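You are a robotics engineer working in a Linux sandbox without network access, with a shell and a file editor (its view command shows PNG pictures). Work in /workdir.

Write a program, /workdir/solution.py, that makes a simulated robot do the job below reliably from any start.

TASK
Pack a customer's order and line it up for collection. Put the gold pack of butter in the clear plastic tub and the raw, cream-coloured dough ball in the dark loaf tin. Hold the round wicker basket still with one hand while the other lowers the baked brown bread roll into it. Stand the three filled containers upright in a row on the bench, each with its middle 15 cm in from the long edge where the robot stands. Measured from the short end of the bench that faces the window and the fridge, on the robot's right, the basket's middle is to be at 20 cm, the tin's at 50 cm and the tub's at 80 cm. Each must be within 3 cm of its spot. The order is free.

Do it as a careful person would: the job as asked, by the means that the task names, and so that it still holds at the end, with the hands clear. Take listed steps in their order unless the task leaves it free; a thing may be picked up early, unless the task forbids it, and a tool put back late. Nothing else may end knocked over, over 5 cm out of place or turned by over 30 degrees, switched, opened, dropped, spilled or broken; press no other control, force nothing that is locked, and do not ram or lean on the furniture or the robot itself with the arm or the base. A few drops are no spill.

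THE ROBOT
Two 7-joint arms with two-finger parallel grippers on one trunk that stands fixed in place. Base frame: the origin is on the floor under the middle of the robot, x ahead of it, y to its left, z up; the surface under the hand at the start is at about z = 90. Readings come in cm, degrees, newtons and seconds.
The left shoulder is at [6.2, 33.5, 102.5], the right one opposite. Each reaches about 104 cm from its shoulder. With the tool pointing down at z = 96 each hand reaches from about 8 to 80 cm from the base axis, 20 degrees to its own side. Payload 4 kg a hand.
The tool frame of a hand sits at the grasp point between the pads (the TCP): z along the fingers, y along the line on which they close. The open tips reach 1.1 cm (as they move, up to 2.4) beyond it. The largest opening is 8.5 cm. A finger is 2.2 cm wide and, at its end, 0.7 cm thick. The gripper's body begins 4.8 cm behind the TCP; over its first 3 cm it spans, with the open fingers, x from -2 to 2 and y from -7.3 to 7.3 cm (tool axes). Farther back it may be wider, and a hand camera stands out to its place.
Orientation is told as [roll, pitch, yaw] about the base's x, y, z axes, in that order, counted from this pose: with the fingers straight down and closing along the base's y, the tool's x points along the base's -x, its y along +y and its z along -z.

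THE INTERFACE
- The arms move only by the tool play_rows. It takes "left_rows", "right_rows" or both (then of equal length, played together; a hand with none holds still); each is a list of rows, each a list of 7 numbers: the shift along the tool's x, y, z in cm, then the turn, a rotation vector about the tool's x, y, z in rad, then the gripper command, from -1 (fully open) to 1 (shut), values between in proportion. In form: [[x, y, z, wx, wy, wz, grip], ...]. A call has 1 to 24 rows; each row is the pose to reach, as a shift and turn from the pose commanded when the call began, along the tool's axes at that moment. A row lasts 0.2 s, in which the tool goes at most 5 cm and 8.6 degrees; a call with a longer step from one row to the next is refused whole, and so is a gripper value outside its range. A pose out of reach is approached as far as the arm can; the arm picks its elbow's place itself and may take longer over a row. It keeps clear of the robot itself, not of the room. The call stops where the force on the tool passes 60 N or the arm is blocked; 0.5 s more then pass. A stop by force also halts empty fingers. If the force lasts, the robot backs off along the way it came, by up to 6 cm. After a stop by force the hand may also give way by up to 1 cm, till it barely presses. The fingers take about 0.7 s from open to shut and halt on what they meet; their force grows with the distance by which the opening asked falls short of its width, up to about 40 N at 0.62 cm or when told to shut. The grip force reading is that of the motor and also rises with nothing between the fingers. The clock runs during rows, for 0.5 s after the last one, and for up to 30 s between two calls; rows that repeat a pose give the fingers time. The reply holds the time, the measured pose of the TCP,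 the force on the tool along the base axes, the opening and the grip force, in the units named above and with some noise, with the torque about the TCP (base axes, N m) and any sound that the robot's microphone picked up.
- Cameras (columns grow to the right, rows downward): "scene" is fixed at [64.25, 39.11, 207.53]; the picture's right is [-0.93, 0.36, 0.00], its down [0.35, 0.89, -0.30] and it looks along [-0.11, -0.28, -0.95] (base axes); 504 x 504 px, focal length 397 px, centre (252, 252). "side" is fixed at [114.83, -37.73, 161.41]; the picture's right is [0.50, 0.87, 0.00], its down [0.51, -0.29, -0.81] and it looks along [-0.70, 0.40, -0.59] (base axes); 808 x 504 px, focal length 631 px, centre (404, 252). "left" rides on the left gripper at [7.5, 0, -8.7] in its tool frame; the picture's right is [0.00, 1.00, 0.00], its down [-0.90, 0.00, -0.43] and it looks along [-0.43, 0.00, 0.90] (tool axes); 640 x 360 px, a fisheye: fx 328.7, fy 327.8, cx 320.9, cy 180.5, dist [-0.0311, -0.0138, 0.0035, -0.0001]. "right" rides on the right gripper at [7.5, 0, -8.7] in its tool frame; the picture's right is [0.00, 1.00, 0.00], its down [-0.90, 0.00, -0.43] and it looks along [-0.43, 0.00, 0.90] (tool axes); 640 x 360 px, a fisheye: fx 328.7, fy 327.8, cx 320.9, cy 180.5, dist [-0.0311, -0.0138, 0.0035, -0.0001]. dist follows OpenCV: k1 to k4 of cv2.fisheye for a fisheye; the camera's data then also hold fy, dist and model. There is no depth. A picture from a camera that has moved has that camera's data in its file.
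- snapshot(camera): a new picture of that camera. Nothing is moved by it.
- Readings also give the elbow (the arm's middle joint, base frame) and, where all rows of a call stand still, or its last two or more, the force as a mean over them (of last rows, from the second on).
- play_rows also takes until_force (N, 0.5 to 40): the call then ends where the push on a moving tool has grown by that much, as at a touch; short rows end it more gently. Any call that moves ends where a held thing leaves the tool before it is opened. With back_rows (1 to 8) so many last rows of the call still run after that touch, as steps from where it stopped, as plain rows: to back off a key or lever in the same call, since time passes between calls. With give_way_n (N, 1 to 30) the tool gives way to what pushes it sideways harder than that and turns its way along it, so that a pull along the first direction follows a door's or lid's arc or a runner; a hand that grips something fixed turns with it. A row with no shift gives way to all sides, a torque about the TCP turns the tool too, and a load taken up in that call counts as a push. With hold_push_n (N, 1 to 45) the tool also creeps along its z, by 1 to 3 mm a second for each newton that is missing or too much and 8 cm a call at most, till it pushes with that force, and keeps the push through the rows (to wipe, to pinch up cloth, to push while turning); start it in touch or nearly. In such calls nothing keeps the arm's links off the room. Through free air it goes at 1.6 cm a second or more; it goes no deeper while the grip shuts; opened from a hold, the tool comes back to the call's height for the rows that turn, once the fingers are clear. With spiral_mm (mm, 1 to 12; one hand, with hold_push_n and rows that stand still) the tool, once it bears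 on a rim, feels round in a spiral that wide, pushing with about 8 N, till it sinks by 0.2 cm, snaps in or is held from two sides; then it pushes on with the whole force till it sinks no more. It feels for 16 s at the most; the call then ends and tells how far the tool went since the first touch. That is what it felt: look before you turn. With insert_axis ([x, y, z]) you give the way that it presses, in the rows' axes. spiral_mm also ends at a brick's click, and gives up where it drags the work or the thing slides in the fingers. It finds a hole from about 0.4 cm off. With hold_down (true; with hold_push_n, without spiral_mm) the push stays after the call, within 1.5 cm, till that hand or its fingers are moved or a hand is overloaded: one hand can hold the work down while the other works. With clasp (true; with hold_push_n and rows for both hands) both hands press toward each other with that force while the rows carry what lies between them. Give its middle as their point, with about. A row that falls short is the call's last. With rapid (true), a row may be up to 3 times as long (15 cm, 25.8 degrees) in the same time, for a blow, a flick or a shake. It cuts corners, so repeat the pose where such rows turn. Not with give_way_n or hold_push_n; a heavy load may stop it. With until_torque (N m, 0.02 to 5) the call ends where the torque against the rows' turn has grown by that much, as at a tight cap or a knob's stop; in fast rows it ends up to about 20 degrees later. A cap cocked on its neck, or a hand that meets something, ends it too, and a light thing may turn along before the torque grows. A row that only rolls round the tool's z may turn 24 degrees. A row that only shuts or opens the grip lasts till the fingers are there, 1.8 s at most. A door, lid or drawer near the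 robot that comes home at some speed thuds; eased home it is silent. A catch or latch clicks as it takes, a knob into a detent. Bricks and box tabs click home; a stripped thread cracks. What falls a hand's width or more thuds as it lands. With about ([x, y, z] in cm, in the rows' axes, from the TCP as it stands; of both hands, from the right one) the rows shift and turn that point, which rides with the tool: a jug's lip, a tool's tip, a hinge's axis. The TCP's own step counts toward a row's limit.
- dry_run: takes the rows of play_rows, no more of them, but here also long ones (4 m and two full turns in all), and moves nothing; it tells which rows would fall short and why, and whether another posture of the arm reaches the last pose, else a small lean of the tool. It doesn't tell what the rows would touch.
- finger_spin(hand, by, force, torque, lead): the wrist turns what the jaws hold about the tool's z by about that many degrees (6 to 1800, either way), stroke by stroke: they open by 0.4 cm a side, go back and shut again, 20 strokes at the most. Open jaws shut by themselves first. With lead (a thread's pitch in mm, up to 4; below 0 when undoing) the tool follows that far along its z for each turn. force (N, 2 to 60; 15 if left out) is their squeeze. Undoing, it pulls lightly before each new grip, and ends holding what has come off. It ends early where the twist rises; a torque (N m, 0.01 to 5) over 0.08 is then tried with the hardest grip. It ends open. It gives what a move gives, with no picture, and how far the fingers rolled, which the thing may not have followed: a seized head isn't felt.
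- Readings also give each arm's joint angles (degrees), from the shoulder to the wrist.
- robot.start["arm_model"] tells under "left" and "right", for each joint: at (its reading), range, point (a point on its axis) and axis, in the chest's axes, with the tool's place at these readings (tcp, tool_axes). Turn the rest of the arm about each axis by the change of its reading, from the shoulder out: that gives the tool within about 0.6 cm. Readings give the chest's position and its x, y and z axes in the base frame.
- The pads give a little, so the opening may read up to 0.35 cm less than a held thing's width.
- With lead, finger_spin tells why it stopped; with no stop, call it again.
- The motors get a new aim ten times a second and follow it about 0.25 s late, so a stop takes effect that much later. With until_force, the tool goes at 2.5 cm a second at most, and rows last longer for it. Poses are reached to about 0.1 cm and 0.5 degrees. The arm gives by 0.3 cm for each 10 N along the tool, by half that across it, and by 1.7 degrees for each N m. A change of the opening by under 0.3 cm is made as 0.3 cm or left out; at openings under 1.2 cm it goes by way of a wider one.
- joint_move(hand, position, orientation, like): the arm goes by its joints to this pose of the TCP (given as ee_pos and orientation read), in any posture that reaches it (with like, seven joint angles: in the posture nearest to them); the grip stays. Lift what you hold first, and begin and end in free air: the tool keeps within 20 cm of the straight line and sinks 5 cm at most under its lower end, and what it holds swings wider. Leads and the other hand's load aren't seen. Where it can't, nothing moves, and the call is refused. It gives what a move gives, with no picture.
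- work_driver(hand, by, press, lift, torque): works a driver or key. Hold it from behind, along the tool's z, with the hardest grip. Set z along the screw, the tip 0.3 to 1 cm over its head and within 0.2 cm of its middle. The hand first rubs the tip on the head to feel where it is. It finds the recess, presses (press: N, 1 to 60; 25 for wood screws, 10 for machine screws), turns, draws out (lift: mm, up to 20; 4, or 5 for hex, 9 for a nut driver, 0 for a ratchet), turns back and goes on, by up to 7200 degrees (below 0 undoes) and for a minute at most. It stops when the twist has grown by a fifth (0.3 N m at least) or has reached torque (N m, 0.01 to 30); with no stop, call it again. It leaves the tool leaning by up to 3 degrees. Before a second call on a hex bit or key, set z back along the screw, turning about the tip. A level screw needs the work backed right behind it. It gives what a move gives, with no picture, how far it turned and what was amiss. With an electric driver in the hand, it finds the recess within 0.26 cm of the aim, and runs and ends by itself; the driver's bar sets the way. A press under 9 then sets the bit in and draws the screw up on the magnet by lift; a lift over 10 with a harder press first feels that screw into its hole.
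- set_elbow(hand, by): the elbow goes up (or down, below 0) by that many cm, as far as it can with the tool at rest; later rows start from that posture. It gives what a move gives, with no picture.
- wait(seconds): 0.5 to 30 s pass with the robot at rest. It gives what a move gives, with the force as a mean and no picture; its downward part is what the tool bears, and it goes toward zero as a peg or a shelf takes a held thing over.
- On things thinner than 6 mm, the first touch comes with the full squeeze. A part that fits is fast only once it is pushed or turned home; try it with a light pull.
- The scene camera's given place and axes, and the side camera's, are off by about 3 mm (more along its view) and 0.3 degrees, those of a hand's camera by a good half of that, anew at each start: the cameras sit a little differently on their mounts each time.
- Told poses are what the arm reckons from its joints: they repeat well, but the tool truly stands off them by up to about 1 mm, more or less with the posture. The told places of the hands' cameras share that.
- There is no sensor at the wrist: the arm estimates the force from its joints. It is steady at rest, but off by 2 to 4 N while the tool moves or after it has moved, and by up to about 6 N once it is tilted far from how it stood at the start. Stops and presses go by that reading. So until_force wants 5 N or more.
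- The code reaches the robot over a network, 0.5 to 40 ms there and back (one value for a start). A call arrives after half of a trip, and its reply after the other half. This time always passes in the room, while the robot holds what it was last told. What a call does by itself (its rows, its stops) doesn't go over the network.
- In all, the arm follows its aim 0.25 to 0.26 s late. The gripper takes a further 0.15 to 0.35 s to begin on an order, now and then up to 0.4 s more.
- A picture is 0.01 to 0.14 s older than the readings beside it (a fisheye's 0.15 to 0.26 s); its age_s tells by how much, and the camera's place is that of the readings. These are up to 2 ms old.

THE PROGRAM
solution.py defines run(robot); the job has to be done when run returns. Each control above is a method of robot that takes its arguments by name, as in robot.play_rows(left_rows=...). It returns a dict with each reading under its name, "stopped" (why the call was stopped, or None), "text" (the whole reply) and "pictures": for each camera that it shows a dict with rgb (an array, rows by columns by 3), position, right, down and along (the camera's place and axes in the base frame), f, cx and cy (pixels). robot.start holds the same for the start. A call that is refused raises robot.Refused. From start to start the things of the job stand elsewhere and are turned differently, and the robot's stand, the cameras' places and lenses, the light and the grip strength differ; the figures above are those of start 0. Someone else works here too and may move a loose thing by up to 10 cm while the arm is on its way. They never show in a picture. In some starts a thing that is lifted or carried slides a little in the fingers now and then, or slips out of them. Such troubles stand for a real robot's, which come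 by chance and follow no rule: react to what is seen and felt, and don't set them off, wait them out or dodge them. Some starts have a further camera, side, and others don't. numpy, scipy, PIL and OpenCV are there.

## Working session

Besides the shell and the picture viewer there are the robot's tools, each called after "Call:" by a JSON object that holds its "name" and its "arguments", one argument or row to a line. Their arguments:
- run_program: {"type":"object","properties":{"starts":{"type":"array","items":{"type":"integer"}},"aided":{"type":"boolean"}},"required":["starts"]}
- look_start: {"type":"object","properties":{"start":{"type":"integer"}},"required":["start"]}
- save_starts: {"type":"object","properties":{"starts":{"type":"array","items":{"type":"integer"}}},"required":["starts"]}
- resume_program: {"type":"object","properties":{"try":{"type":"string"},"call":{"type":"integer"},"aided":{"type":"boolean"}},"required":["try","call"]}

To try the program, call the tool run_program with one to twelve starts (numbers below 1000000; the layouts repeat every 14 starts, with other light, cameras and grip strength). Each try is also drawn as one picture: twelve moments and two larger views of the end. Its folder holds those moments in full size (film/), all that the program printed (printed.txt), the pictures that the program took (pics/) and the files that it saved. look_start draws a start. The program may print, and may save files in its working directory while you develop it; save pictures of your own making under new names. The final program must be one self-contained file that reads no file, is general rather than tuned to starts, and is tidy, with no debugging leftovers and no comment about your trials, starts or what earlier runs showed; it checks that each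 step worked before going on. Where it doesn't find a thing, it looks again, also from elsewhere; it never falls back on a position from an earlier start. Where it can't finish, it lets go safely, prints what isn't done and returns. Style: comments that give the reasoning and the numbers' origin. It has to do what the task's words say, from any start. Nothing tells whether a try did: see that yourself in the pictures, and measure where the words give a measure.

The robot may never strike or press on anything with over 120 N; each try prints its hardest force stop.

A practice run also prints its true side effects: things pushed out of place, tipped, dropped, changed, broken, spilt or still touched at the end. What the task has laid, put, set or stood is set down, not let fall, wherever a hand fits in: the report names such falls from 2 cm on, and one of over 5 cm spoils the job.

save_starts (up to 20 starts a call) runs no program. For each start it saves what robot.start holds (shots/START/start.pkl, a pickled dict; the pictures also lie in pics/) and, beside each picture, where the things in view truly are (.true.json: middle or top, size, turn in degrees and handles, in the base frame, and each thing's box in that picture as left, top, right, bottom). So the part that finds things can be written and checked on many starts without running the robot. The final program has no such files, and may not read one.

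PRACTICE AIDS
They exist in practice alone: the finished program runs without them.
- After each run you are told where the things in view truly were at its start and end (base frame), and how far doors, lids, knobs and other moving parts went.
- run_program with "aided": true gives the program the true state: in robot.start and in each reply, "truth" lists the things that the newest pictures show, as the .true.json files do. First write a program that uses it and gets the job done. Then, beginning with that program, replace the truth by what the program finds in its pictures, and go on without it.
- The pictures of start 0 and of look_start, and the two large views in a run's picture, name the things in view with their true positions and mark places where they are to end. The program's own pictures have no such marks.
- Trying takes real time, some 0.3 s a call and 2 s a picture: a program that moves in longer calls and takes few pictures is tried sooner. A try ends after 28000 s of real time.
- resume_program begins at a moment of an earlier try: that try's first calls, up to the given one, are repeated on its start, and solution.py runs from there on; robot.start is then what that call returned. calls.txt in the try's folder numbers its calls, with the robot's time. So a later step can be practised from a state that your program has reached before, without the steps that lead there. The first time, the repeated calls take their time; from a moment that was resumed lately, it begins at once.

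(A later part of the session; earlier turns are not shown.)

```bash
cd /workdir; cat src/p4_job.py src/p1_arm.py
```

```text
# ------------------------------------------------------------------------------------------------
# Doing the job
# ------------------------------------------------------------------------------------------------

MOST_ROUNDS = 30    # the job takes six to eight steps when nothing goes wrong
# Least room, least contrast of clutter, and its height. A tight fit is taken only where nothing else
# is left; after that a faint patch is taken for shade, and last the hand feels its way down beside
# clutter that may be as flat as a scraper.
STANDARDS = ((1.0, 0.2, TALL_CLUTTER), (0.3, 0.2, TALL_CLUTTER),
             (0.3, 0.5, TALL_CLUTTER), (0.3, 0.5, 2.0))


def touch(thing):
    """The push that ends a move: twice the error of the reading, or less than dents soft food."""
    return 6.0 if thing.name in SOFT else 8.0


class Job:
    def __init__(self, robot):
        self.arms = (Arm(robot, "left"), Arm(robot, "right"))
        self.sight = Sight(robot, self.arms)
        self.failed = []        # poses of the hand in steps that kept going wrong
        self.setbacks = 0       # since the last step that worked
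        self.standard = STANDARDS[0]

    def planner(self, margin):
        sight, (_, contrast, height) = self.sight, self.standard
        clutter = sight.clutter.distances(contrast)
        return Planner(self.arms, sight.bench, sight.things, clutter, height, margin, self.failed)

    def next_step(self):
        for self.standard in STANDARDS if self.planner(0).undone() else ():
            planner = self.planner(self.standard[0])
            step = planner.useful() or planner.making_room()
            if step:
                return step
        return None

    def aimed(self, thing, pose):
        """A thing as the latest look shows it, and the pose that goes with it, if the plan holds."""
        if thing.name not in self.sight.sighted:
            raise Setback(f"the {thing.name} is not to be seen where it was")
        seen = self.sight.things[thing.name]
        # A soft thing is all but round, so its turn is hard to tell from afar.
        turned = abs(seen.yaw - thing.yaw) > (45 if thing.name in SOFT else 12)
        if seen.apart(thing) > 2.0 or turned or seen.stance != thing.stance:
            raise Setback(f"the {thing.name} stands otherwise than was planned for")
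        return seen, pose.carried(thing, seen)

    def approach(self, arm, thing, pose):
        """Bring the open hand close over a thing, looking on the way; gives both as corrected."""
        arm.travel(pose.hover(), thing.shape.gape)
        for names in ([thing.name], LOOKS):     # at the last moment everything is looked at
            self.sight.inspect(arm, names)
            thing, pose = self.aimed(thing, pose)
            if self.planner(0).merit(arm, pose[None], thing.shape.gape, [thing]) == -np.inf:
                raise Setback(f"there is no room to take the {thing.name} as planned")
            arm.move(pose.backed(6.0), step=2.0)
        return thing, pose

    def take(self, arm, thing, pose):
        shape, soft = thing.shape, thing.name in SOFT
        self.sight.doubt(thing)
        if arm.feel(pose, touch(thing)) > 0.7:
            raise Setback(f"the hand met something on its way to the {thing.name}")
        opening = arm.grip(shape.squeeze, keep_tips=soft)
        width = shape.wall or 2 * shape.half[1]     # the pads give by up to 0.35 cm
        if not arm.holding() or not (soft or width - 0.45 < opening < width + 0.6):
            raise Setback(f"the fingers didn't close on the {thing.name}")
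        self.sight.expect(thing.handled)

    def set_down(self, arm, thing, place):
        """Lower what is held until it stands; gives by how much that was too early."""
        if thing.name not in SOFT:
            return arm.feel(place.raised(-0.25), touch(thing))      # a little too deep, to touch
        # A soft thing creeps down in the grip by about 0.5 cm. Its light touch may be no more than
        # a brush against a wall, so it is tried once more.
        early = arm.feel(place.raised(0.4), touch(thing))
        return arm.feel(place.raised(0.4), touch(thing)) if early > 0.7 else early

    def let_go(self, arm, thing):
        arm.grip(max(arm.asked, thing.shape.release))
        arm.withdraw()

    def deliver(self, step, high, via, over):
        """Take a held thing to its place; gives the step as it was carried out."""
        arm, thing = step.arm, step.thing
        arm.move(high, step=1.5)
        if not arm.holding():
            raise Setback(f"the {thing.name} didn't come along")
        arm.move(over, level=True, via=via, step=2.5)
        if step.into and not step.helper:
            load = arm.pose.points(closed_on(thing, step.pick).local(thing.hull()))
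            self.sight.inspect(arm, [step.into.name], load)
            into, over = self.aimed(step.into, over)
            step = step.following(into, None)
            arm.move(over, step=1.5)
        if step.helper and not step.helper.holding():
            raise Setback(f"the {step.into.name} is no longer held")
        if step.into:
            self.sight.doubt(step.into)
        # A thing that has slid in the fingers stands early, a container's rim by up to 3.5 cm.
        if self.set_down(arm, thing, step.place) > (3.5 if thing.name in CONTENT else 2.0):
            raise Setback(f"the {thing.name} met something on its way down")
        return step

    def put_back(self, step, high, via):
        """Return a thing the way it came; if that is barred, lower it where it is."""
        arm, pick = step.arm, closed_on(step.thing, step.pick)
        with suppress(Setback):
            if arm.holding():
                arm.move(arm.pose.raised(max(0, high.at[2] - arm.pose.at[2])), step=1.5)
                ahead, back = (np.linalg.norm(arm.pose.at - end.at) for end in (step.place, high))
                arm.move(high, level=True, via=via if ahead < back else None, step=2.5)
        with suppress(Setback):
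            if arm.holding():
                self.set_down(arm, step.thing, arm.pose.raised(pick.at[2] - arm.pose.at[2]))

    def carry(self, step):
        arm = step.arm
        if step.helper:
            step = step.following(*self.approach(step.helper, step.into, step.hold))
            step.helper.raise_elbow()
            self.take(step.helper, step.into, step.hold)
        elif step.into:     # the container is measured while nothing blocks the view
            arm.travel(step.place.hover())
            self.sight.inspect(arm, [step.into.name])
            step = step.following(self.aimed(step.into, step.place)[0], None)
        thing, pick = self.approach(arm, step.thing, step.pick)
        step = replace(step, thing=thing, pick=pick)
        planner = self.planner(0)
        if step.into:
            still = step.helper or not step.into.differs(planner.things[step.into.name], 1.1)
        else:
            still = planner.free(step.goal, 0)
        way = still and planner.way(step)
        if not way:
            raise Setback(f"the way for the {thing.name} has changed")
        self.take(arm, thing, pick)
        try:
            step = self.deliver(step, *way)
        except Setback:
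            self.put_back(step, *way[:2])
            raise
        self.let_go(arm, thing)
        self.sight.expect(step.goal)
        arm.move(step.place.hover())
        self.sight.inspect(arm, [thing.name, step.into and step.into.name])

    def attempt(self, step):
        try:
            self.carry(step)
            self.setbacks = 0
        except Setback as reason:
            print(f"Trying anew: {reason}.")
            self.setbacks += 1
            if self.setbacks > 1:       # a single one is mostly chance, not the fault of the poses
                self.failed += [step.pick, step.place]
            self.let_go(step.arm, step.thing)
        if step.helper:
            self.let_go(step.helper, step.into)

    def run(self):
        sight, surveyed = self.sight, True
        sight.survey()
        if sight.bench is None:
            print("Nothing is done: the bench's edges are not to be seen.")
            return
        for _ in range(MOST_ROUNDS):
            step = self.next_step()
            if step:
                self.attempt(step)
                sight.update()
            elif surveyed:
                break
            # Look closely over everything before the job is left, when a thing has gone missing,
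            # and when one setback follows another.
            surveyed = not step or not sight.sighted.issuperset(sight.things) or self.setbacks > 1
            if surveyed:
                sight.survey()
        unseen = [f"the {name} is not to be seen" for name in LOOKS if name not in sight.sighted]
        for what in self.planner(0).undone(3.0) + unseen:
            print(f"Not done: {what}.")


def run(robot):
    Job(robot).run()
# ------------------------------------------------------------------------------------------------
# The arms
# ------------------------------------------------------------------------------------------------

UPPER_ARM, FOREARM, HAND = 42.1, 31.4, 30.9     # joint to joint in the robot's arm model
STRAIGHT_DOWN = np.diag([-1.0, 1.0, -1.0])      # the tool's axes at orientation [0, 0, 0]
TRAVEL_Z = BENCH_Z + 16.0       # the fingertips then pass 3.5 cm over the tub, the tallest thing
PADS = 12                       # the first so many of hand_balls() are the finger pads


@dataclass(frozen=True)
class Pose:
    """Place (..., 3) and axes (..., 3, 3) of a tool; one pose or an array of them."""
    at: np.ndarray
    axes: np.ndarray

    def __getitem__(self, index):
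        return Pose(self.at[index], self.axes[index])

    def __len__(self):
        return len(self.at)

    def raised(self, by):
        return Pose(self.at + np.asarray(by)[..., None] * UP, self.axes)

    def backed(self, by):
        return Pose(self.at - np.asarray(by)[..., None] * self.axes[..., 2], self.axes)

    def hover(self):
        """Drawn back along the fingers to the travelling height, and far enough for an overview."""
        return self.backed(np.maximum(13.0, (self.at[..., 2] - TRAVEL_Z) / self.axes[..., 2, 2]))

    def carried(self, start, end):
        """The pose that keeps its hold on a thing which goes from start to end."""
        spin = end.axes @ start.axes.T
        return Pose(end.base + (self.at - start.base) @ spin.T, spin @ self.axes)

    def points(self, local):
        return self.at[..., None, :] + local @ np.swapaxes(self.axes, -1, -2)

    def local(self, points):
        return (points - self.at) @ self.axes


def stacked(poses):
    return Pose(np.stack([pose.at for pose in poses]), np.stack([pose.axes for pose in poses]))


def pitched(yaw, pitch):
    """Tool axes with both fingers equally high; a positive pitch lowers the camera's side."""
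    return turn(UP, yaw) @ turn([0, 1, 0], -np.asarray(pitch)) @ STRAIGHT_DOWN


def tip_reach(opening):
    """How far the fingertips stand beyond the TCP: they swing on 5.7 cm links, 1.1 to 2.4 cm."""
    return np.sqrt(5.7 ** 2 - (opening / 2 - 0.6) ** 2) - 3.27


def hand_balls(opening):
    """Balls (middles, radii) that cover the hand, in tool axes; measured from its outline."""
    tip, pad = tip_reach(opening), opening / 2 + 0.6
    knuckle = np.array([pad + 1.4, tip - 4.7])
    crank = np.array([5.4 + 0.08 * opening, -6.3 - 0.27 * opening])
    sides = (-1, 1)
    balls = [(0.5 * a, b * pad, tip - z, 0.65) for a in sides for b in sides for z in (0.6, 1.8, 3.0)]
    for y, z in np.linspace(knuckle, crank, 3):
        balls += [(0.8 * a, b * y, z, 1.05) for a in sides for b in sides]
    for b in sides:
        balls += [(0, 1.5 * b, -6.8, 2.0),          # palm
                  (7.9, 0.8 * b, -9.7, 1.95),       # camera
                  (5.8, 2.4 * b, -16.5, 2.4),       # housing on the wrist
                  (-4.4, 0, -10.2 + b, 1.75)]       # box opposite the camera
    balls += [(5, 0, -11.5, 1.5), (0, 0, -12, 3.9)] + [(0, 0, z, 4.8) for z in (-17, -22, -27, -31)]
    balls = np.array(balls, float)
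    return balls[:, :3], balls[:, 3]


class Arm:
    """One arm: what it reaches, and its moves in the base frame."""

    def __init__(self, robot, name):
        self.robot, self.name = robot, name
        self.side = 1 if name == "left" else -1
        joints = robot.start["arm_model"][name]["point"]
        self.shoulder = np.array([*joints[0][:2], joints[1][2]]) + robot.start["chest position"]
        self.reply = robot.start
        self.asked = WIDEST
        # At rest the hand is by its shoulder, out of the other's way, and looks over the bench.
        self.rest = Pose(self.shoulder + [24.0, self.side * 4.0, 19.0], pitched(self.side * 35.0, 0))

    def read(self, key):
        return self.reply[f"{self.name}_{key}"]

    @property
    def pose(self):
        axes = Rotation.from_euler("xyz", self.read("orientation"), degrees=True).as_matrix()
        return Pose(np.array(self.read("ee_pos"), float), axes @ STRAIGHT_DOWN)

    def posture(self, pose):
        """With the elbow up: the wrist's bearing and distance, the forearm's direction, and the
        last joint's twist, counted from the gap in its range."""
        reach = pose.at - HAND * pose.axes[..., 2] - self.shoulder
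        far = np.linalg.norm(reach, axis=-1)
        bearing = np.degrees(np.arctan2(reach[..., 1], reach[..., 0]))
        cosine = (far ** 2 + FOREARM ** 2 - UPPER_ARM ** 2) / (2 * far * FOREARM)
        rise = (np.arcsin(reach[..., 2] / far) - np.arccos(np.clip(cosine, -1, 1)))[..., None]
        forearm = np.cos(rise) * heading(bearing) + np.sin(rise) * UP
        hinge = np.cross(forearm, pose.axes[..., 2])
        twist = np.arctan2(-(hinge * pose.axes[..., 0]).sum(-1), (hinge * pose.axes[..., 1]).sum(-1))
        return bearing, far, forearm, self.side * np.degrees(twist) % 360

    def slack(self, pose):
        """Room to the ends of the joints' ranges, as cm at the tool; negative is out of reach.

        The elbow is straight at 73.5 cm and folded at 24 cm, the wrist bends by 117 degrees and
        the last joint stops 5 degrees short of its gap. A margin is kept from each."""
        _, far, forearm, twist = self.posture(pose)
        bend = np.degrees(np.arccos(np.clip((forearm * pose.axes[..., 2]).sum(-1), -1, 1)))
        return np.min([72.0 - far, far - 28.0, (112 - bend) / 3, (bend - 20) / 3,
                       (160 - np.abs(twist - 180)) / 4], axis=0)

    def balls(self, pose, opening, elbow=None):
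        """Balls that cover the hand, the forearm and the upper arm at one pose."""
        middles, radii = hand_balls(opening)
        wrist = pose.at - HAND * pose.axes[:, 2]
        elbow = wrist - FOREARM * self.posture(pose)[2] if elbow is None else elbow
        links = np.vstack([np.linspace(wrist, elbow, 6), np.linspace(elbow, self.shoulder, 7)])
        return np.vstack([pose.points(middles), links]), np.r_[radii, np.full(len(links), 7.0)]

    def yaw_and_lean(self, pose):
        """Split the tool's axes into a yaw, taken the way round that the last joint can go, and a
        lean (rotation vector) that follows it."""
        along = pose.axes[:, 2]
        axis = np.cross(-UP, along)
        lean = axis / max(np.linalg.norm(axis), 1e-9) * np.arccos(np.clip(-along[2], -1, 1))
        across = Rotation.from_rotvec(-lean).apply(pose.axes[:, 1])
        bearing, _, _, twist = self.posture(pose)
        about = bearing + self.side * twist
        return about + wrap(np.degrees(np.arctan2(-across[0], across[1])) - about), lean

    def between(self, start, end, level=False, via=None, step=3.5):
        """Poses from start to end in steps that a row may take. With level, the lean turns along
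        with the yaw, so that a held thing stays as level as it was."""
        (yaw0, lean0), (yaw1, lean1) = self.yaw_and_lean(start), self.yaw_and_lean(end)
        if level:
            lean0, lean1 = turn(UP, -yaw0) @ lean0, turn(UP, -yaw1) @ lean1
        corners = np.array([start.at, (start.at + end.at) / 2 if via is None else via, end.at])
        along = np.r_[0, np.cumsum(np.linalg.norm(np.diff(corners, axis=0), axis=1) + 1e-6)]
        angle = abs(yaw1 - yaw0) + np.degrees(np.linalg.norm(lean1 - lean0))
        count = int(max(along[-1] / step, angle / 7.0)) + 1     # a row may turn by 8.6 degrees
        part = np.arange(1, count + 1) / count
        at = np.stack([np.interp(part * along[-1], along, column) for column in corners.T], -1)
        yaws = turn(UP, yaw0 + part * (yaw1 - yaw0))
        leans = Rotation.from_rotvec(lean0 + part[:, None] * (lean1 - lean0)).as_matrix()
        return Pose(at, (yaws @ leans if level else leans @ yaws) @ STRAIGHT_DOWN)

    def play(self, steps, **options):
        """Play rows of (shift, turn); the reason comes back if the call was stopped."""
        grip = 1 - 2 * self.asked / WIDEST
        rows = [[*map(float, step), grip] for step in steps]
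        try:
            self.reply = self.robot.play_rows(**{f"{self.name}_rows": rows}, **options)
        except self.robot.Refused as refusal:
            return f"a move was refused ({refusal})"
        return self.reply["stopped"]

    def follow(self, path, **options):
        for first in range(0, len(path), 24):       # a call takes 24 rows
            now, part = self.pose, path[first:first + 24]
            turns = Rotation.from_matrix(now.axes.T @ part.axes).as_rotvec()
            steps = np.c_[now.local(part.at), turns]
            # Where the arm fell short, the way on from there is longer than a row may be.
            if np.linalg.norm(steps[0, :3]) > 4.9 or np.linalg.norm(steps[0, 3:]) > 0.148:
                return "the arm fell short"
            stopped = self.play(steps, **options)
            if stopped:
                return stopped
        return None

    def move(self, end, level=False, via=None, step=3.5):
        """Go to a pose through free air, and make sure of being there."""
        for _ in range(3):
            stopped = self.follow(self.between(self.pose, end, level, via, step))
            if stopped and stopped != "the arm fell short":
                raise Setback(stopped)
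            via, now = None, self.pose
            askew = np.degrees(Rotation.from_matrix(now.axes.T @ end.axes).magnitude())
            if np.linalg.norm(now.at - end.at) < 0.8 and askew < 2.5:
                return
        raise Setback(f"the {self.name} hand doesn't get to its pose")

    def feel(self, end, force):
        """Go straight to a pose until something pushes back; gives the distance left to go."""
        stopped = self.follow(self.between(self.pose, end, step=0.9), until_force=force)
        if stopped and "left the tool" in stopped:
            raise Setback(stopped)
        return float(np.linalg.norm(self.pose.at - end.at))

    def grip(self, opening, keep_tips=False):
        """Set the fingers and give them time. With keep_tips the hand draws back by as much as
        the closing fingers lengthen, so that they don't press their thing into the bench."""
        back = tip_reach(opening) - tip_reach(self.asked) if keep_tips else 0.0
        self.asked = opening
        self.play([[0, 0, -back * part, 0, 0, 0] for part in (0.3, 0.7, 1, 1, 1, 1)])
        return self.read("opening")

    def holding(self):
        """Whether something is between the fingers. Empty ones read up to 0.5 N, and dough yields
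        until it gives little more, so a low reading is taken again, and then with a tighter grip."""
        def felt():
            return self.read("finger_force") > 0.7 and self.read("opening") > 0.3

        if not felt():
            self.reply = self.robot.wait(seconds=0.5)
        if not felt():
            self.grip(max(self.asked - 0.5, 0.0))
        return felt()

    def raise_elbow(self):
        """Bring the elbow to the top, where the plans take it to be; the arm may let it sag inward."""
        with suppress(self.robot.Refused):
            self.reply = self.robot.set_elbow(hand=self.name, by=15)

    def withdraw(self):
        """Draw the empty hand back along its fingers, up to the travelling height."""
        now = self.pose
        if now.at[2] < TRAVEL_Z - 1:
            back = now.backed((now.at[2] - TRAVEL_Z) / now.axes[2, 2])
            self.follow(self.between(now, back, step=2.0))

    def travel(self, end, opening=WIDEST):
        """Take the empty hand over everything on the bench to a pose that is as high."""
        self.withdraw()
        self.asked = opening
        self.move(end)

    def visit(self, end):
        """Travel to a pose where it doesn't matter much if the hand falls short."""
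        if np.linalg.norm(self.pose.at - end.at) > 2:
            with suppress(Setback):
                self.travel(end)

    def retire(self):
        """Go to rest. With the upper arm upright, the first and the third joint lie on one axis and
        can wind up against each other, which costs reach; high over the bench this is undone."""
        self.visit(self.rest)
        angles = self.read("joint angles")
        if abs(angles[0]) > 60 and np.linalg.norm(self.pose.at - self.rest.at) < 2:
            with suppress(self.robot.Refused):
                self.reply = self.robot.joint_move(
                    hand=self.name, position=self.read("ee_pos"), orientation=self.read("orientation"),
                    like=[0, angles[1], 0, angles[3], 0, *angles[5:]])
```

```bash
cd /workdir; cat src/p2_plan.py; cat dev/ow.py dev/x3.py dev/res.py dev/sheet.py
```

```text
# ------------------------------------------------------------------------------------------------
# Planning: which hand takes a thing how, and along which way
# ------------------------------------------------------------------------------------------------

def rim_grips(thing):
    """Poses that pinch a container's wall, and a cost for each. The pads lie flat on the wall; the
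    hand may swing sideways along it, which adds reach and makes room."""
    shape = thing.shape
    if thing.name == "basket":
        places = [(a, shape.half[0], 0, 0) for a in range(0, 360, 20)]
    else:
        places = [(a, shape.half[1], 0, 0) for a in (90, 270)]
        if thing.name == "tub":
            places += [(a, shape.half[0], 0, 0) for a in (0, 180)]
        else:   # off its middle the tin hangs askew, but dough in it may leave no other place
            places += [(a, shape.half[1], s, 2.5) for a in (90, 270) for s in (-7.5, 7.5)]
    options = [(*place, swing, flip) for place in places
               for swing in (0, -15, 15, -30, 30, -40, 40) for flip in (1, -1)]
    angle, out, along, cost, swing, flip = np.array(options, float).T
    normal, tangent = heading(thing.yaw + angle), heading(thing.yaw + angle + 90)
    at = (thing.base + normal * (out - shape.wall / 2)[:, None] + tangent * along[:, None]
          + UP * (shape.height - 0.5))
    sin, cos = np.sin(np.radians(shape.pinch)), np.cos(np.radians(shape.pinch))
    across = normal * cos - UP * sin
    fingers = np.einsum("nij,nj->ni", turn(across, swing), -UP * cos - normal * sin)
    across = across * flip[:, None]
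    return Pose(at, np.stack([np.cross(across, fingers), across, fingers], -1)), cost + (swing / 35) ** 2


def item_grips(thing, yaws, pitches):
    """Poses that take a content from above, closing across the given yaws."""
    yaw, pitch = (grid.ravel() for grid in np.meshgrid(yaws, pitches))
    if thing.name in SOFT:
        # Soft things are widest 1.7 cm up, so the open fingers' lower corners go to 0.5 cm.
        lean = np.radians(np.abs(pitch))
        height = 0.5 + tip_reach(WIDEST) * np.cos(lean) + 1.1 * np.sin(lean)
    else:
        # By its upper half only: the finger links then stay high, where the tub is wide.
        height = np.full(len(yaw), thing.shape.height - 0.1)
    return Pose(thing.base + height[:, None] * UP, pitched(yaw, pitch)), yaw, pitch


def closed_on(thing, pose):
    """Where the hand is once it has closed at this pose (see Arm.grip)."""
    shape = thing.shape
    return pose.backed(tip_reach(shape.squeeze) - tip_reach(shape.gape)) if thing.name in SOFT else pose


@dataclass(frozen=True)
class Step:
    """One thing carried by one hand."""
    arm: Arm
    thing: Thing
    pick: Pose
    goal: Thing
    place: Pose
    merit: float
    into: Thing = None      # the container that it goes into
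    helper: Arm = None      # the hand that holds this container still,
    hold: Pose = None       # and where

    def following(self, into, hold):
        """The same step for the container as it has been seen since."""
        goal = replace(self.goal, x=into.x, y=into.y, yaw=self.goal.yaw + into.yaw - self.into.yaw)
        return replace(self, into=into, hold=hold, goal=goal, place=self.place.carried(self.into, into))


@dataclass(frozen=True)
class Planner:
    """Judges poses and ways by the room round them, for one state of the bench."""
    arms: tuple
    bench: Bench
    things: dict
    clutter: Callable       # gives the distance of points from it, as seen from above
    clutter_height: float
    margin: float           # the least room that is accepted; under 1 cm it also takes more reach
    failed: list            # poses of the hand in steps that kept going wrong

    def after(self, moved):
        return replace(self, things=rearranged(self.things, moved))

    def filled(self, name):
        item = self.things.get(CONTENT.get(name))
        return item is not None and name in self.things and self.things[name].holds(item)

    def placed(self, name, within=ON_SPOT):
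        return name in self.things and self.things[name].apart(self.bench.spot(name)) < within

    def undone(self, within=ON_SPOT):
        empty = [name for name in CONTENT if not self.filled(name)]
        astray = [name for name in CONTENT if not self.placed(name, within)]
        return ([f"the {CONTENT[name]} is not in the {name}" for name in empty]
                + [f"the {name} is not on its spot" for name in astray])

    def load(self, name):
        """The names of a thing and of what lies in it."""
        holder = self.things[name]
        return (name, *(item.name for item in self.things.values()
                        if item.name not in CONTENT and holder.holds(item)))

    def room(self, points, skip=(), other=None):
        """Distance of points from the things, the clutter and the other arm's balls."""
        # Clutter is mostly lower than assumed, and its map is coarse: it counts for 1 cm less.
        room = slab(self.clutter(points), points[..., 2] - BENCH_Z - self.clutter_height) + 1.0
        for thing in self.things.values():
            if thing.name not in skip:
                room = np.minimum(room, thing.distance(points))
        if other is not None:
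            gaps = cdist(points.reshape(-1, 3), other[0]) - other[1]
            room = np.minimum(room, gaps.min(-1).reshape(room.shape) - 0.8)     # extra care
        return room

    def hand_room(self, poses, opening, touched, skip=(), other=None):
        """Least room round the hand at each pose. It is meant to be close to the touched things,
        so its pads may meet them and the rest has only to miss them."""
        middles, radii = hand_balls(opening)
        points = poses.points(middles)
        room = self.room(points, (*skip, *(thing.name for thing in touched)), other) - radii
        body, radii = points[..., PADS:, :], radii[PADS:]
        close = np.min([body[..., 2] - BENCH_Z] + [thing.distance(body) for thing in touched], axis=0)
        return np.minimum(room.min(-1), (close - radii).min(-1) + 1.3)

    def merit(self, arm, poses, opening, touched, skip=(), other=None):
        """How good poses are to come to and leave along the fingers; -inf where they won't do."""
        slack = np.minimum(arm.slack(poses), arm.slack(poses.hover()))
        merit, able = np.full(len(poses), -np.inf), np.flatnonzero(slack > self.margin - 1.0)
        if len(able):
            way = stacked([poses[able].backed(by) for by in (0, 2, 4, 7, 10)])
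            room = self.hand_room(way, opening, touched, skip, other).min(0)
            crossing = np.maximum(0, -arm.side * poses.at[able, 1])     # into the other arm's half
            merit[able] = np.where(room < self.margin, -np.inf, np.minimum(room, 3.0)
                                   + 0.4 * np.minimum(slack[able], 3.0) - crossing / 40)
        for pose in self.failed:    # what keeps going wrong is tried in another way, if there is one
            alike = np.linalg.norm(poses.axes - pose.axes, axis=(-2, -1)) < 0.15    # within 6 degrees
            merit -= 3.0 * (alike & (np.linalg.norm(poses.at - pose.at, axis=-1) < 2))
        return merit

    def way(self, step):
        """The lowest clear way for a step, as (lifted pose, corner or None, pose over the goal).
        A thing that is carried low comes to no harm if it slips."""
        arm, thing, wary = step.arm, step.thing, replace(self, clutter_height=TALL_CLUTTER)
        start = closed_on(thing, step.pick)
        hull, skip = start.local(thing.hull()), self.load(thing.name)
        other = step.helper and step.helper.balls(step.hold, step.into.shape.held)

        def room(poses):
            hand = wary.hand_room(poses, thing.shape.held, (), skip, other)
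            return np.minimum(hand, wary.room(poses.points(hull), skip, other).min(-1))

        chord = step.place.at - start.at
        aside = np.cross(UP, chord) / max(np.hypot(*chord[:2]), 1e-6)
        least = step.into.shape.height + 2.2 if step.into else 0    # it may slide in the fingers
        for lift in sorted({max(lift, least) for lift in (1.5, 4.0, 6.5, 9.0, 12.0)}):
            high = start.raised(lift - (thing.foot - BENCH_Z))
            over = step.place.raised(lift - (step.goal.foot - BENCH_Z))
            if step.helper:     # come down on a slant, from the side away from the holding hand
                over = Pose(over.at + 0.25 * (step.into.base - step.hold.at) * [1, 1, 0], over.axes)
            enough = min(1.2, room(high) - 0.1, max(room(over) - 0.1, self.margin))
            for offset in (0, -5, 5, -10, 10, -16, 16):
                via = (high.at + over.at) / 2 + offset * aside if offset else None
                path = arm.between(high, over, level=True, via=via, step=1.5)
                if (room(path).min() >= enough and arm.slack(path).min() > -1.0
                        and (via is None or self.bench.inside(via) > 8)):
                    return high, via, over
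        return None

    def best(self, steps):
        """The best of the steps that has a way; those far down the list aren't worth the time."""
        steps = sorted(steps, key=lambda step: -step.merit)[:12]
        return next((step for step in steps if self.way(step)), None)

    def free(self, goal, gap):
        hull = goal.hull()
        return (self.room(hull, self.load(goal.name)).min() > gap and self.bench.inside(hull).min() > 0
                and all(thing.beside(goal.base) > 0 and goal.beside(thing.base) > 0
                        for thing in self.things.values() if thing.name not in self.load(goal.name)))

    def shift(self, spot):
        """Carry a container by its rim to a spot, and stand it square to the bench."""
        thing, steps = self.things[spot.name], []
        grips, cost = rim_grips(thing)
        square = wrap(spot.yaw - thing.yaw, 180 if thing.name == "tin" else 90)
        turns = {"basket": (0, -30, 30), "tin": (square, 0), "tub": (square, 0)}[thing.name]
        for arm in self.arms:
            picks = self.merit(arm, grips, thing.shape.gape, [thing]) - cost
            able = np.flatnonzero(picks > -np.inf)
            for rank, by in enumerate(turns):
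                goal = replace(spot, yaw=thing.yaw + by)
                if not (len(able) and self.free(goal, max(self.margin, 0.6))):
                    continue
                places = grips[able].carried(thing, goal)
                merits = picks[able] - 1.5 * rank + self.merit(
                    arm, places, thing.shape.release, [goal], self.load(thing.name))
                for n in np.argsort(-merits)[:8]:
                    pick, place = grips[able[n]], places[n]
                    turned = arm.yaw_and_lean(place)[0] - arm.yaw_and_lean(pick)[0]
                    # Not the long way round the last joint's gap.
                    if merits[n] > -np.inf and abs(turned - by) < 90:
                        steps.append(Step(arm, thing, pick, goal, place, merits[n]))
        return self.best(steps)

    def transfers(self, arm, goal, yaws, into=None, other=None):
        """Steps that take a content to a goal, with the hand at one of these yaws there."""
        thing = self.things[goal.name]
        # The tub has no room for a hand that leans much.
        pitches = np.arange(-16, 17, 8) if into and into.name == "tub" else np.arange(-48, 49, 8)
        across = (0, 180) if thing.name == "butter" else np.arange(0, 360, 15)
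        picks, pick_yaw, pick_pitch = item_grips(thing, thing.yaw + np.array(across), pitches)
        places, place_yaw, place_pitch = item_grips(goal, yaws, pitches)
        first = self.merit(arm, picks, thing.shape.gape, [thing], other=other)
        if thing.name == "dough":
            # Across its narrow side, which just fits between the fingers. That side is best told
            # from straight above, as the camera looks at a pitch of -25 degrees.
            first -= (wrap(pick_yaw - thing.yaw, 180) / 20) ** 2 + np.abs(pick_pitch + 25) / 30
        places = closed_on(thing, places)
        last = self.merit(arm, places, thing.shape.release, [into] if into else [], [thing.name], other)
        # Butter has to come down as level as it lay. A soft lump settles by itself, but the dough
        # is nearly as long as the tin is wide, and may catch on its wall if it is tipped.
        tipped = np.abs(pick_pitch[:, None] - place_pitch)
        twists = arm.posture(picks)[3][:, None] - arm.posture(places)[3]
        merits = (first[:, None] + last - (pick_pitch[:, None] / 35) ** 2 - np.abs(twists) / 120
                  - ((tipped / 6) ** 2 if thing.name == "dough" else tipped / 12))
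        merits[tipped > (16 if thing.name in SOFT else 0)] = -np.inf
        steps = []
        for i, k in zip(*np.unravel_index(np.argsort(-merits, axis=None)[:12], merits.shape)):
            if merits[i, k] > -np.inf:
                laid = replace(goal.handled, yaw=thing.yaw + place_yaw[k] - pick_yaw[i])
                steps.append(Step(arm, thing, picks[i], laid, places[k], merits[i, k], into))
        return steps

    def lay(self, spot):
        """Lay a content on the bench at a spot."""
        yaws = self.things[spot.name].yaw + np.arange(0, 360, 30)
        steps = [step for arm in self.arms for step in self.transfers(arm, spot, yaws)]
        return self.best([step for step in steps if self.free(step.goal, 1.0 + self.margin)])

    def fill(self, name):
        """Put a container's content into it."""
        into = self.things[name]
        goal = replace(self.things[CONTENT[name]], x=into.x, y=into.y, foot=BENCH_Z + FLOOR)
        if name != "basket":
            # The open hand fits into the tin and the tub only with its width along their length.
            yaws = into.yaw + np.array([90, 270])
            return self.best([step for arm in self.arms
                              for step in self.transfers(arm, goal, yaws, into)])
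        steps = []
        grips, cost = rim_grips(into)
        for helper, arm in (self.arms, self.arms[::-1]):
            holds = self.merit(helper, grips, into.shape.gape, [into]) - cost / 2
            # The holding hand keeps to its own side of the basket, so the arms don't cross.
            wrists = grips.backed(HAND).at - into.base
            toward = (helper.shoulder - arm.shoulder) / np.linalg.norm(helper.shoulder - arm.shoulder)
            holds[wrists @ toward < 5] = -np.inf
            for n in np.argsort(-holds)[:10]:
                if holds[n] > -np.inf:
                    other = helper.balls(grips[n], into.shape.held)
                    best = self.transfers(arm, goal, np.arange(0, 360, 20), into, other)[:3]
                    steps += [replace(step, helper=helper, hold=grips[n], merit=step.merit + holds[n])
                              for step in best]
        return self.best(steps)

    def useful(self):
        """A step that does a part of the job, if one is possible now."""
        known = [name for name in CONTENT if name in self.things]
        empty = [name for name in known if CONTENT[name] in self.things and not self.filled(name)]
        step = None
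        for name in empty:      # dough lies where the tin is pinched, so the tin is filled at its spot
            if not step and (name == "basket" or self.placed(name)):
                step = self.fill(name)
        for name in known:
            if not step and not self.placed(name):
                step = self.shift(self.bench.spot(name))
                # An empty basket or tub only goes to its spot if it can be filled there.
                if step and name != "tin" and name in empty and not self.after(step.goal).fill(name):
                    step = None
        if not step and "tub" in empty and not self.placed("tub"):
            step = self.fill("tub")
        return step

    def left_over(self):
        """How many parts of the job remain after all the useful steps that can follow."""
        step = self.useful()
        return self.after(step.goal).left_over() if step else len(self.undone())

    def free_spots(self, name):
        """Free places near a thing, nearest first and well apart, off the others' spots."""
        thing, spots = self.things[name], []
        others = [self.bench.spot(other) for other in CONTENT if other != name]
        gap = 1.5 + 1.5 * self.margin
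        for far in (7, 11, 15, 20, 26, 33):
            for angle in range(0, 360, 15):
                x, y, _ = thing.base + far * heading(angle)
                spot = replace(thing, x=x, y=y, foot=BENCH_Z)
                hull = spot.hull()
                if (all(spot.apart(taken) > 6 for taken in spots) and self.free(spot, gap)
                        and all(other.beside(hull).min() > gap for other in others)
                        and self.bench.inside(hull).min() > 3):
                    spots.append(spot)
        return spots

    def making_room(self):
        """The shortest move of a thing out of the way after which most of the job can be done."""
        packed = [CONTENT[name] for name in CONTENT if self.filled(name)]
        spots = [spot for name in self.things if name not in packed for spot in self.free_spots(name)]

        def effort(spot):   # handling does a soft thing no good, and a placed container is done
            done = spot.name in CONTENT and self.placed(spot.name)
            return (spot.apart(self.things[spot.name]) + 6 * (spot.name in SOFT)
                    + 20 * done * (1 + self.filled(spot.name)))

        best, least = None, len(self.undone())
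        for spot in sorted(spots, key=effort):
            step = self.shift(spot) if spot.name in CONTENT else self.lay(spot)
            left = self.after(step.goal).left_over() if step else least
            if left < least:
                best, least = step, left
            if not least:
                break
        return best


"""overlay for unaided recordings: ow.py run name:NNN ... (green believed, red fit on this view)"""
from lib import *
from dataclasses import replace
S=build('p0_head','p1_arm','p3a_view','p3b_match','p3c_sight')
class FakeRobot:
    start=pickle.load(open('/workdir/shots/0/start.pkl','rb'))
ARMS={n:S.Arm(FakeRobot,n) for n in('left','right')}
np.set_printoptions(linewidth=200,suppress=True,precision=2)
def load(run,n):
    d=rec('%s/d%03d.pkl'%(run,n)); B=[ARMS[k].balls(S.Pose(a[0],a[1]),a[2],np.array(a[3])) for k,a in d['arms'].items()]
    if d['load'] is not None: L=d['load']; B.append((np.vstack([L,L.mean(0)]),np.r_[np.full(len(L),.6),2.6]))
    v=S.View(d['pic'],[np.concatenate(p) for p in zip(*B)]); T={k:S.Thing(k,*t) for k,t in d['things'].items()}
    v.screens=[T[k] for k in S.OPAQUE if k in T]; v.tag='%03d%s'%(n,d['cam'][:2])
    return d,v,T
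def draw(d,v,ts,cols=((0,255,0),(255,0,0),(0,0,255)),crop=None):
    im=d['pic']['rgb'].copy(); im[v.layers[...,3]<.5]//=2; z=1
    if crop is not None:
        z=3; im=cv2.resize(im,None,fx=z,fy=z,interpolation=cv2.INTER_CUBIC)
    for t,c in zip(ts,cols):
        for u in v.pixels(S.contour(t,v.eye,80)[0]): cv2.circle(im,tuple(np.round((u+.5)*z-.5).astype(int).clip(-999,9999).tolist()),1,c,-1)
    if crop is not None:
        u=(v.pixels(crop.base+[0,0,3])*z).astype(int); im=cv2.copyMakeBorder(im,400,400,400,400,0)[u[1]+220:u[1]+580,u[0]+80:u[0]+720]
    return np.ascontiguousarray(im)
if __name__=='__main__':
    run=glob.glob('/workdir/runs/*'+sys.argv[1])[-1]; ims=[]
    for a in sys.argv[2:]:
        name,n=a.split(':'); d,v,T=load(run,int(n)); ts=[]
        if name in T:
            t=T[name]; m=S.fit([v],t); ts=[t,m]
            print(v.tag,name,'belief %.1f %.1f y%.0f fit %.1f %.1f y%.0f'%(t.x,t.y,t.yaw,m.x,m.y,m.yaw),'worth %.2f weight %.2f sure %.2f'%(S.worth(v,t),S.clarity(v,t.base),S.sureness([v],m)),'eye',v.eye)
        im=draw(d,v,ts,crop=ts[0] if ts and d['cam'] in('scene','side') else None); cv2.putText(im,v.tag+' '+name,(5,20),0,.6,(255,255,0),2); ims.append(im)
    sheet(ims,3,'/workdir/tmp/a.png')
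def flip(job,name):
    s=job.sight; t=s.things[name]; P=job.planner(0.3); best=None
    for arm in job.arms:
        yaws=np.arange(0,360,15) if name=='roll' else t.yaw+np.array([0,180])
        for p0,p1 in ((-44,48),(44,-48),(-32,60),(32,-60)):
            picks,_,_=item_grips(t,yaws,np.array([p0])); outs,_,_=item_grips(t,yaws,np.array([p1])); outs=outs.raised(3.8)
            m=P.merit(arm,picks,WIDEST,[t])+P.merit(arm,outs,WIDEST,[],[name])
            m=m-np.array([1e3*(arm.slack(arm.between(picks[i].raised(6),outs[i].raised(3))).min()<-1) for i in range(len(yaws))])
            i=int(np.argmax(m))
            if best is None or m[i]>best[0]: best=(m[i],arm,picks[i],outs[i])
    m,arm,pick,out=best; print('flip merit',m)
    t,pick=job.approach(arm,t,pick); job.take(arm,t,pick); arm.move(arm.pose.raised(6),step=1.5); arm.move(out.raised(3),step=1.5); arm.move(out,step=1.5)
    job.let_go(arm,t); s.update(); print('flipped',_TRUTH[name]['centre'])
def run(robot):
    job=Job(_Spy(robot)); s=job.sight; s.survey()
    try: flip(job,'roll')
    except Setback as e: print('setback',e)
    note('FLIPPED')
    c=_TRUTH['roll']['centre']; t=Thing('roll',c[0],c[1]); arm=job.arms[1]
    s.views_from_above(t)
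    picks,_,_=item_grips(t,np.arange(0,360,30),np.array([-24,0,24])); m=job.planner(0).merit(arm,picks,WIDEST,[t],['roll'])
    for i in np.argsort(-m)[[0,3,7]]:
        if m[i]>-np.inf:
            with suppress(Setback):
                arm.travel(picks[i].hover()); s.views([arm.name]); arm.move(picks[i].backed(6.0),step=2); s.views([arm.name])
    s.views_from(arm,[Pose(np.array([x,-y,VIEW_Z]),pitched(-yaw,pitch)) for x,y,yaw,pitch in VIEWPOINTS[0]+VIEWPOINTS[1]])

_AM={'left': {'point': [[6.0, 33.0, -12.84], [6.24, 33.48, 0.0], [8.26, 33.17, 20.95], [9.64, 31.76, 41.9], [26.31, 19.82, 45.68], [34.96, 14.01, 47.59], [34.94, 13.97, 30.85]]}, 'right': {'point': [[6.0, -33.0, -12.84], [6.28, -33.46, 0.0], [7.46, -33.5, 21.01], [7.99, -32.44, 42.03], [25.21, -21.27, 45.69], [34.13, -15.85, 47.55], [34.11, -15.84, 30.81]]}}
class _Res(_Spy):
    def __init__(s,r):
        s.__dict__['r']=r; st=dict(r.start)
        if 'arm_model' not in st:
            st=dict(r.wait(seconds=0.5)); st['arm_model']=_AM; st['pictures']={'scene':1}
            try: r.snapshot(camera='side'); st['pictures']['side']=1
            except r.Refused: pass
        s.__dict__['start']=st
def run(robot): Job(_Res(robot)).run()
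import sys,json,glob,os,numpy as np
from PIL import Image, ImageDraw
def sheet(items,out='/workdir/tmp/a.png',cols=3,size=(640,360)):
    ims=[]
    for r,n in items:
        im=Image.open(f'/workdir/runs/{r}/pics/{n}.png').convert('RGB'); im.thumbnail(size); ImageDraw.Draw(im).text((4,4),r+' '+n,fill=(255,0,0)); ims.append(im)
    W=Image.new('RGB',(size[0]*cols,size[1]*((len(ims)+cols-1)//cols)))
    for i,im in enumerate(ims): W.paste(im,(size[0]*(i%cols),size[1]*(i//cols)))
    W.save(out)
def hand(r):
    out=[]
    for f in sorted(glob.glob(f'/workdir/runs/{r}/pics/*t.json'),key=lambda f:int(os.path.basename(f).split('_')[0])):
        j=json.load(open(f)); out.append((os.path.basename(f)[:-5],np.array(j['position']),np.array(j['along'])))
    return out
def near(r,xy,within=14,zmax=122):
    return [n for n,p,a in hand(r) if p[2]<zmax and np.hypot(*((p+a*(92-p[2])/a[2])[:2]-xy))<within]
```

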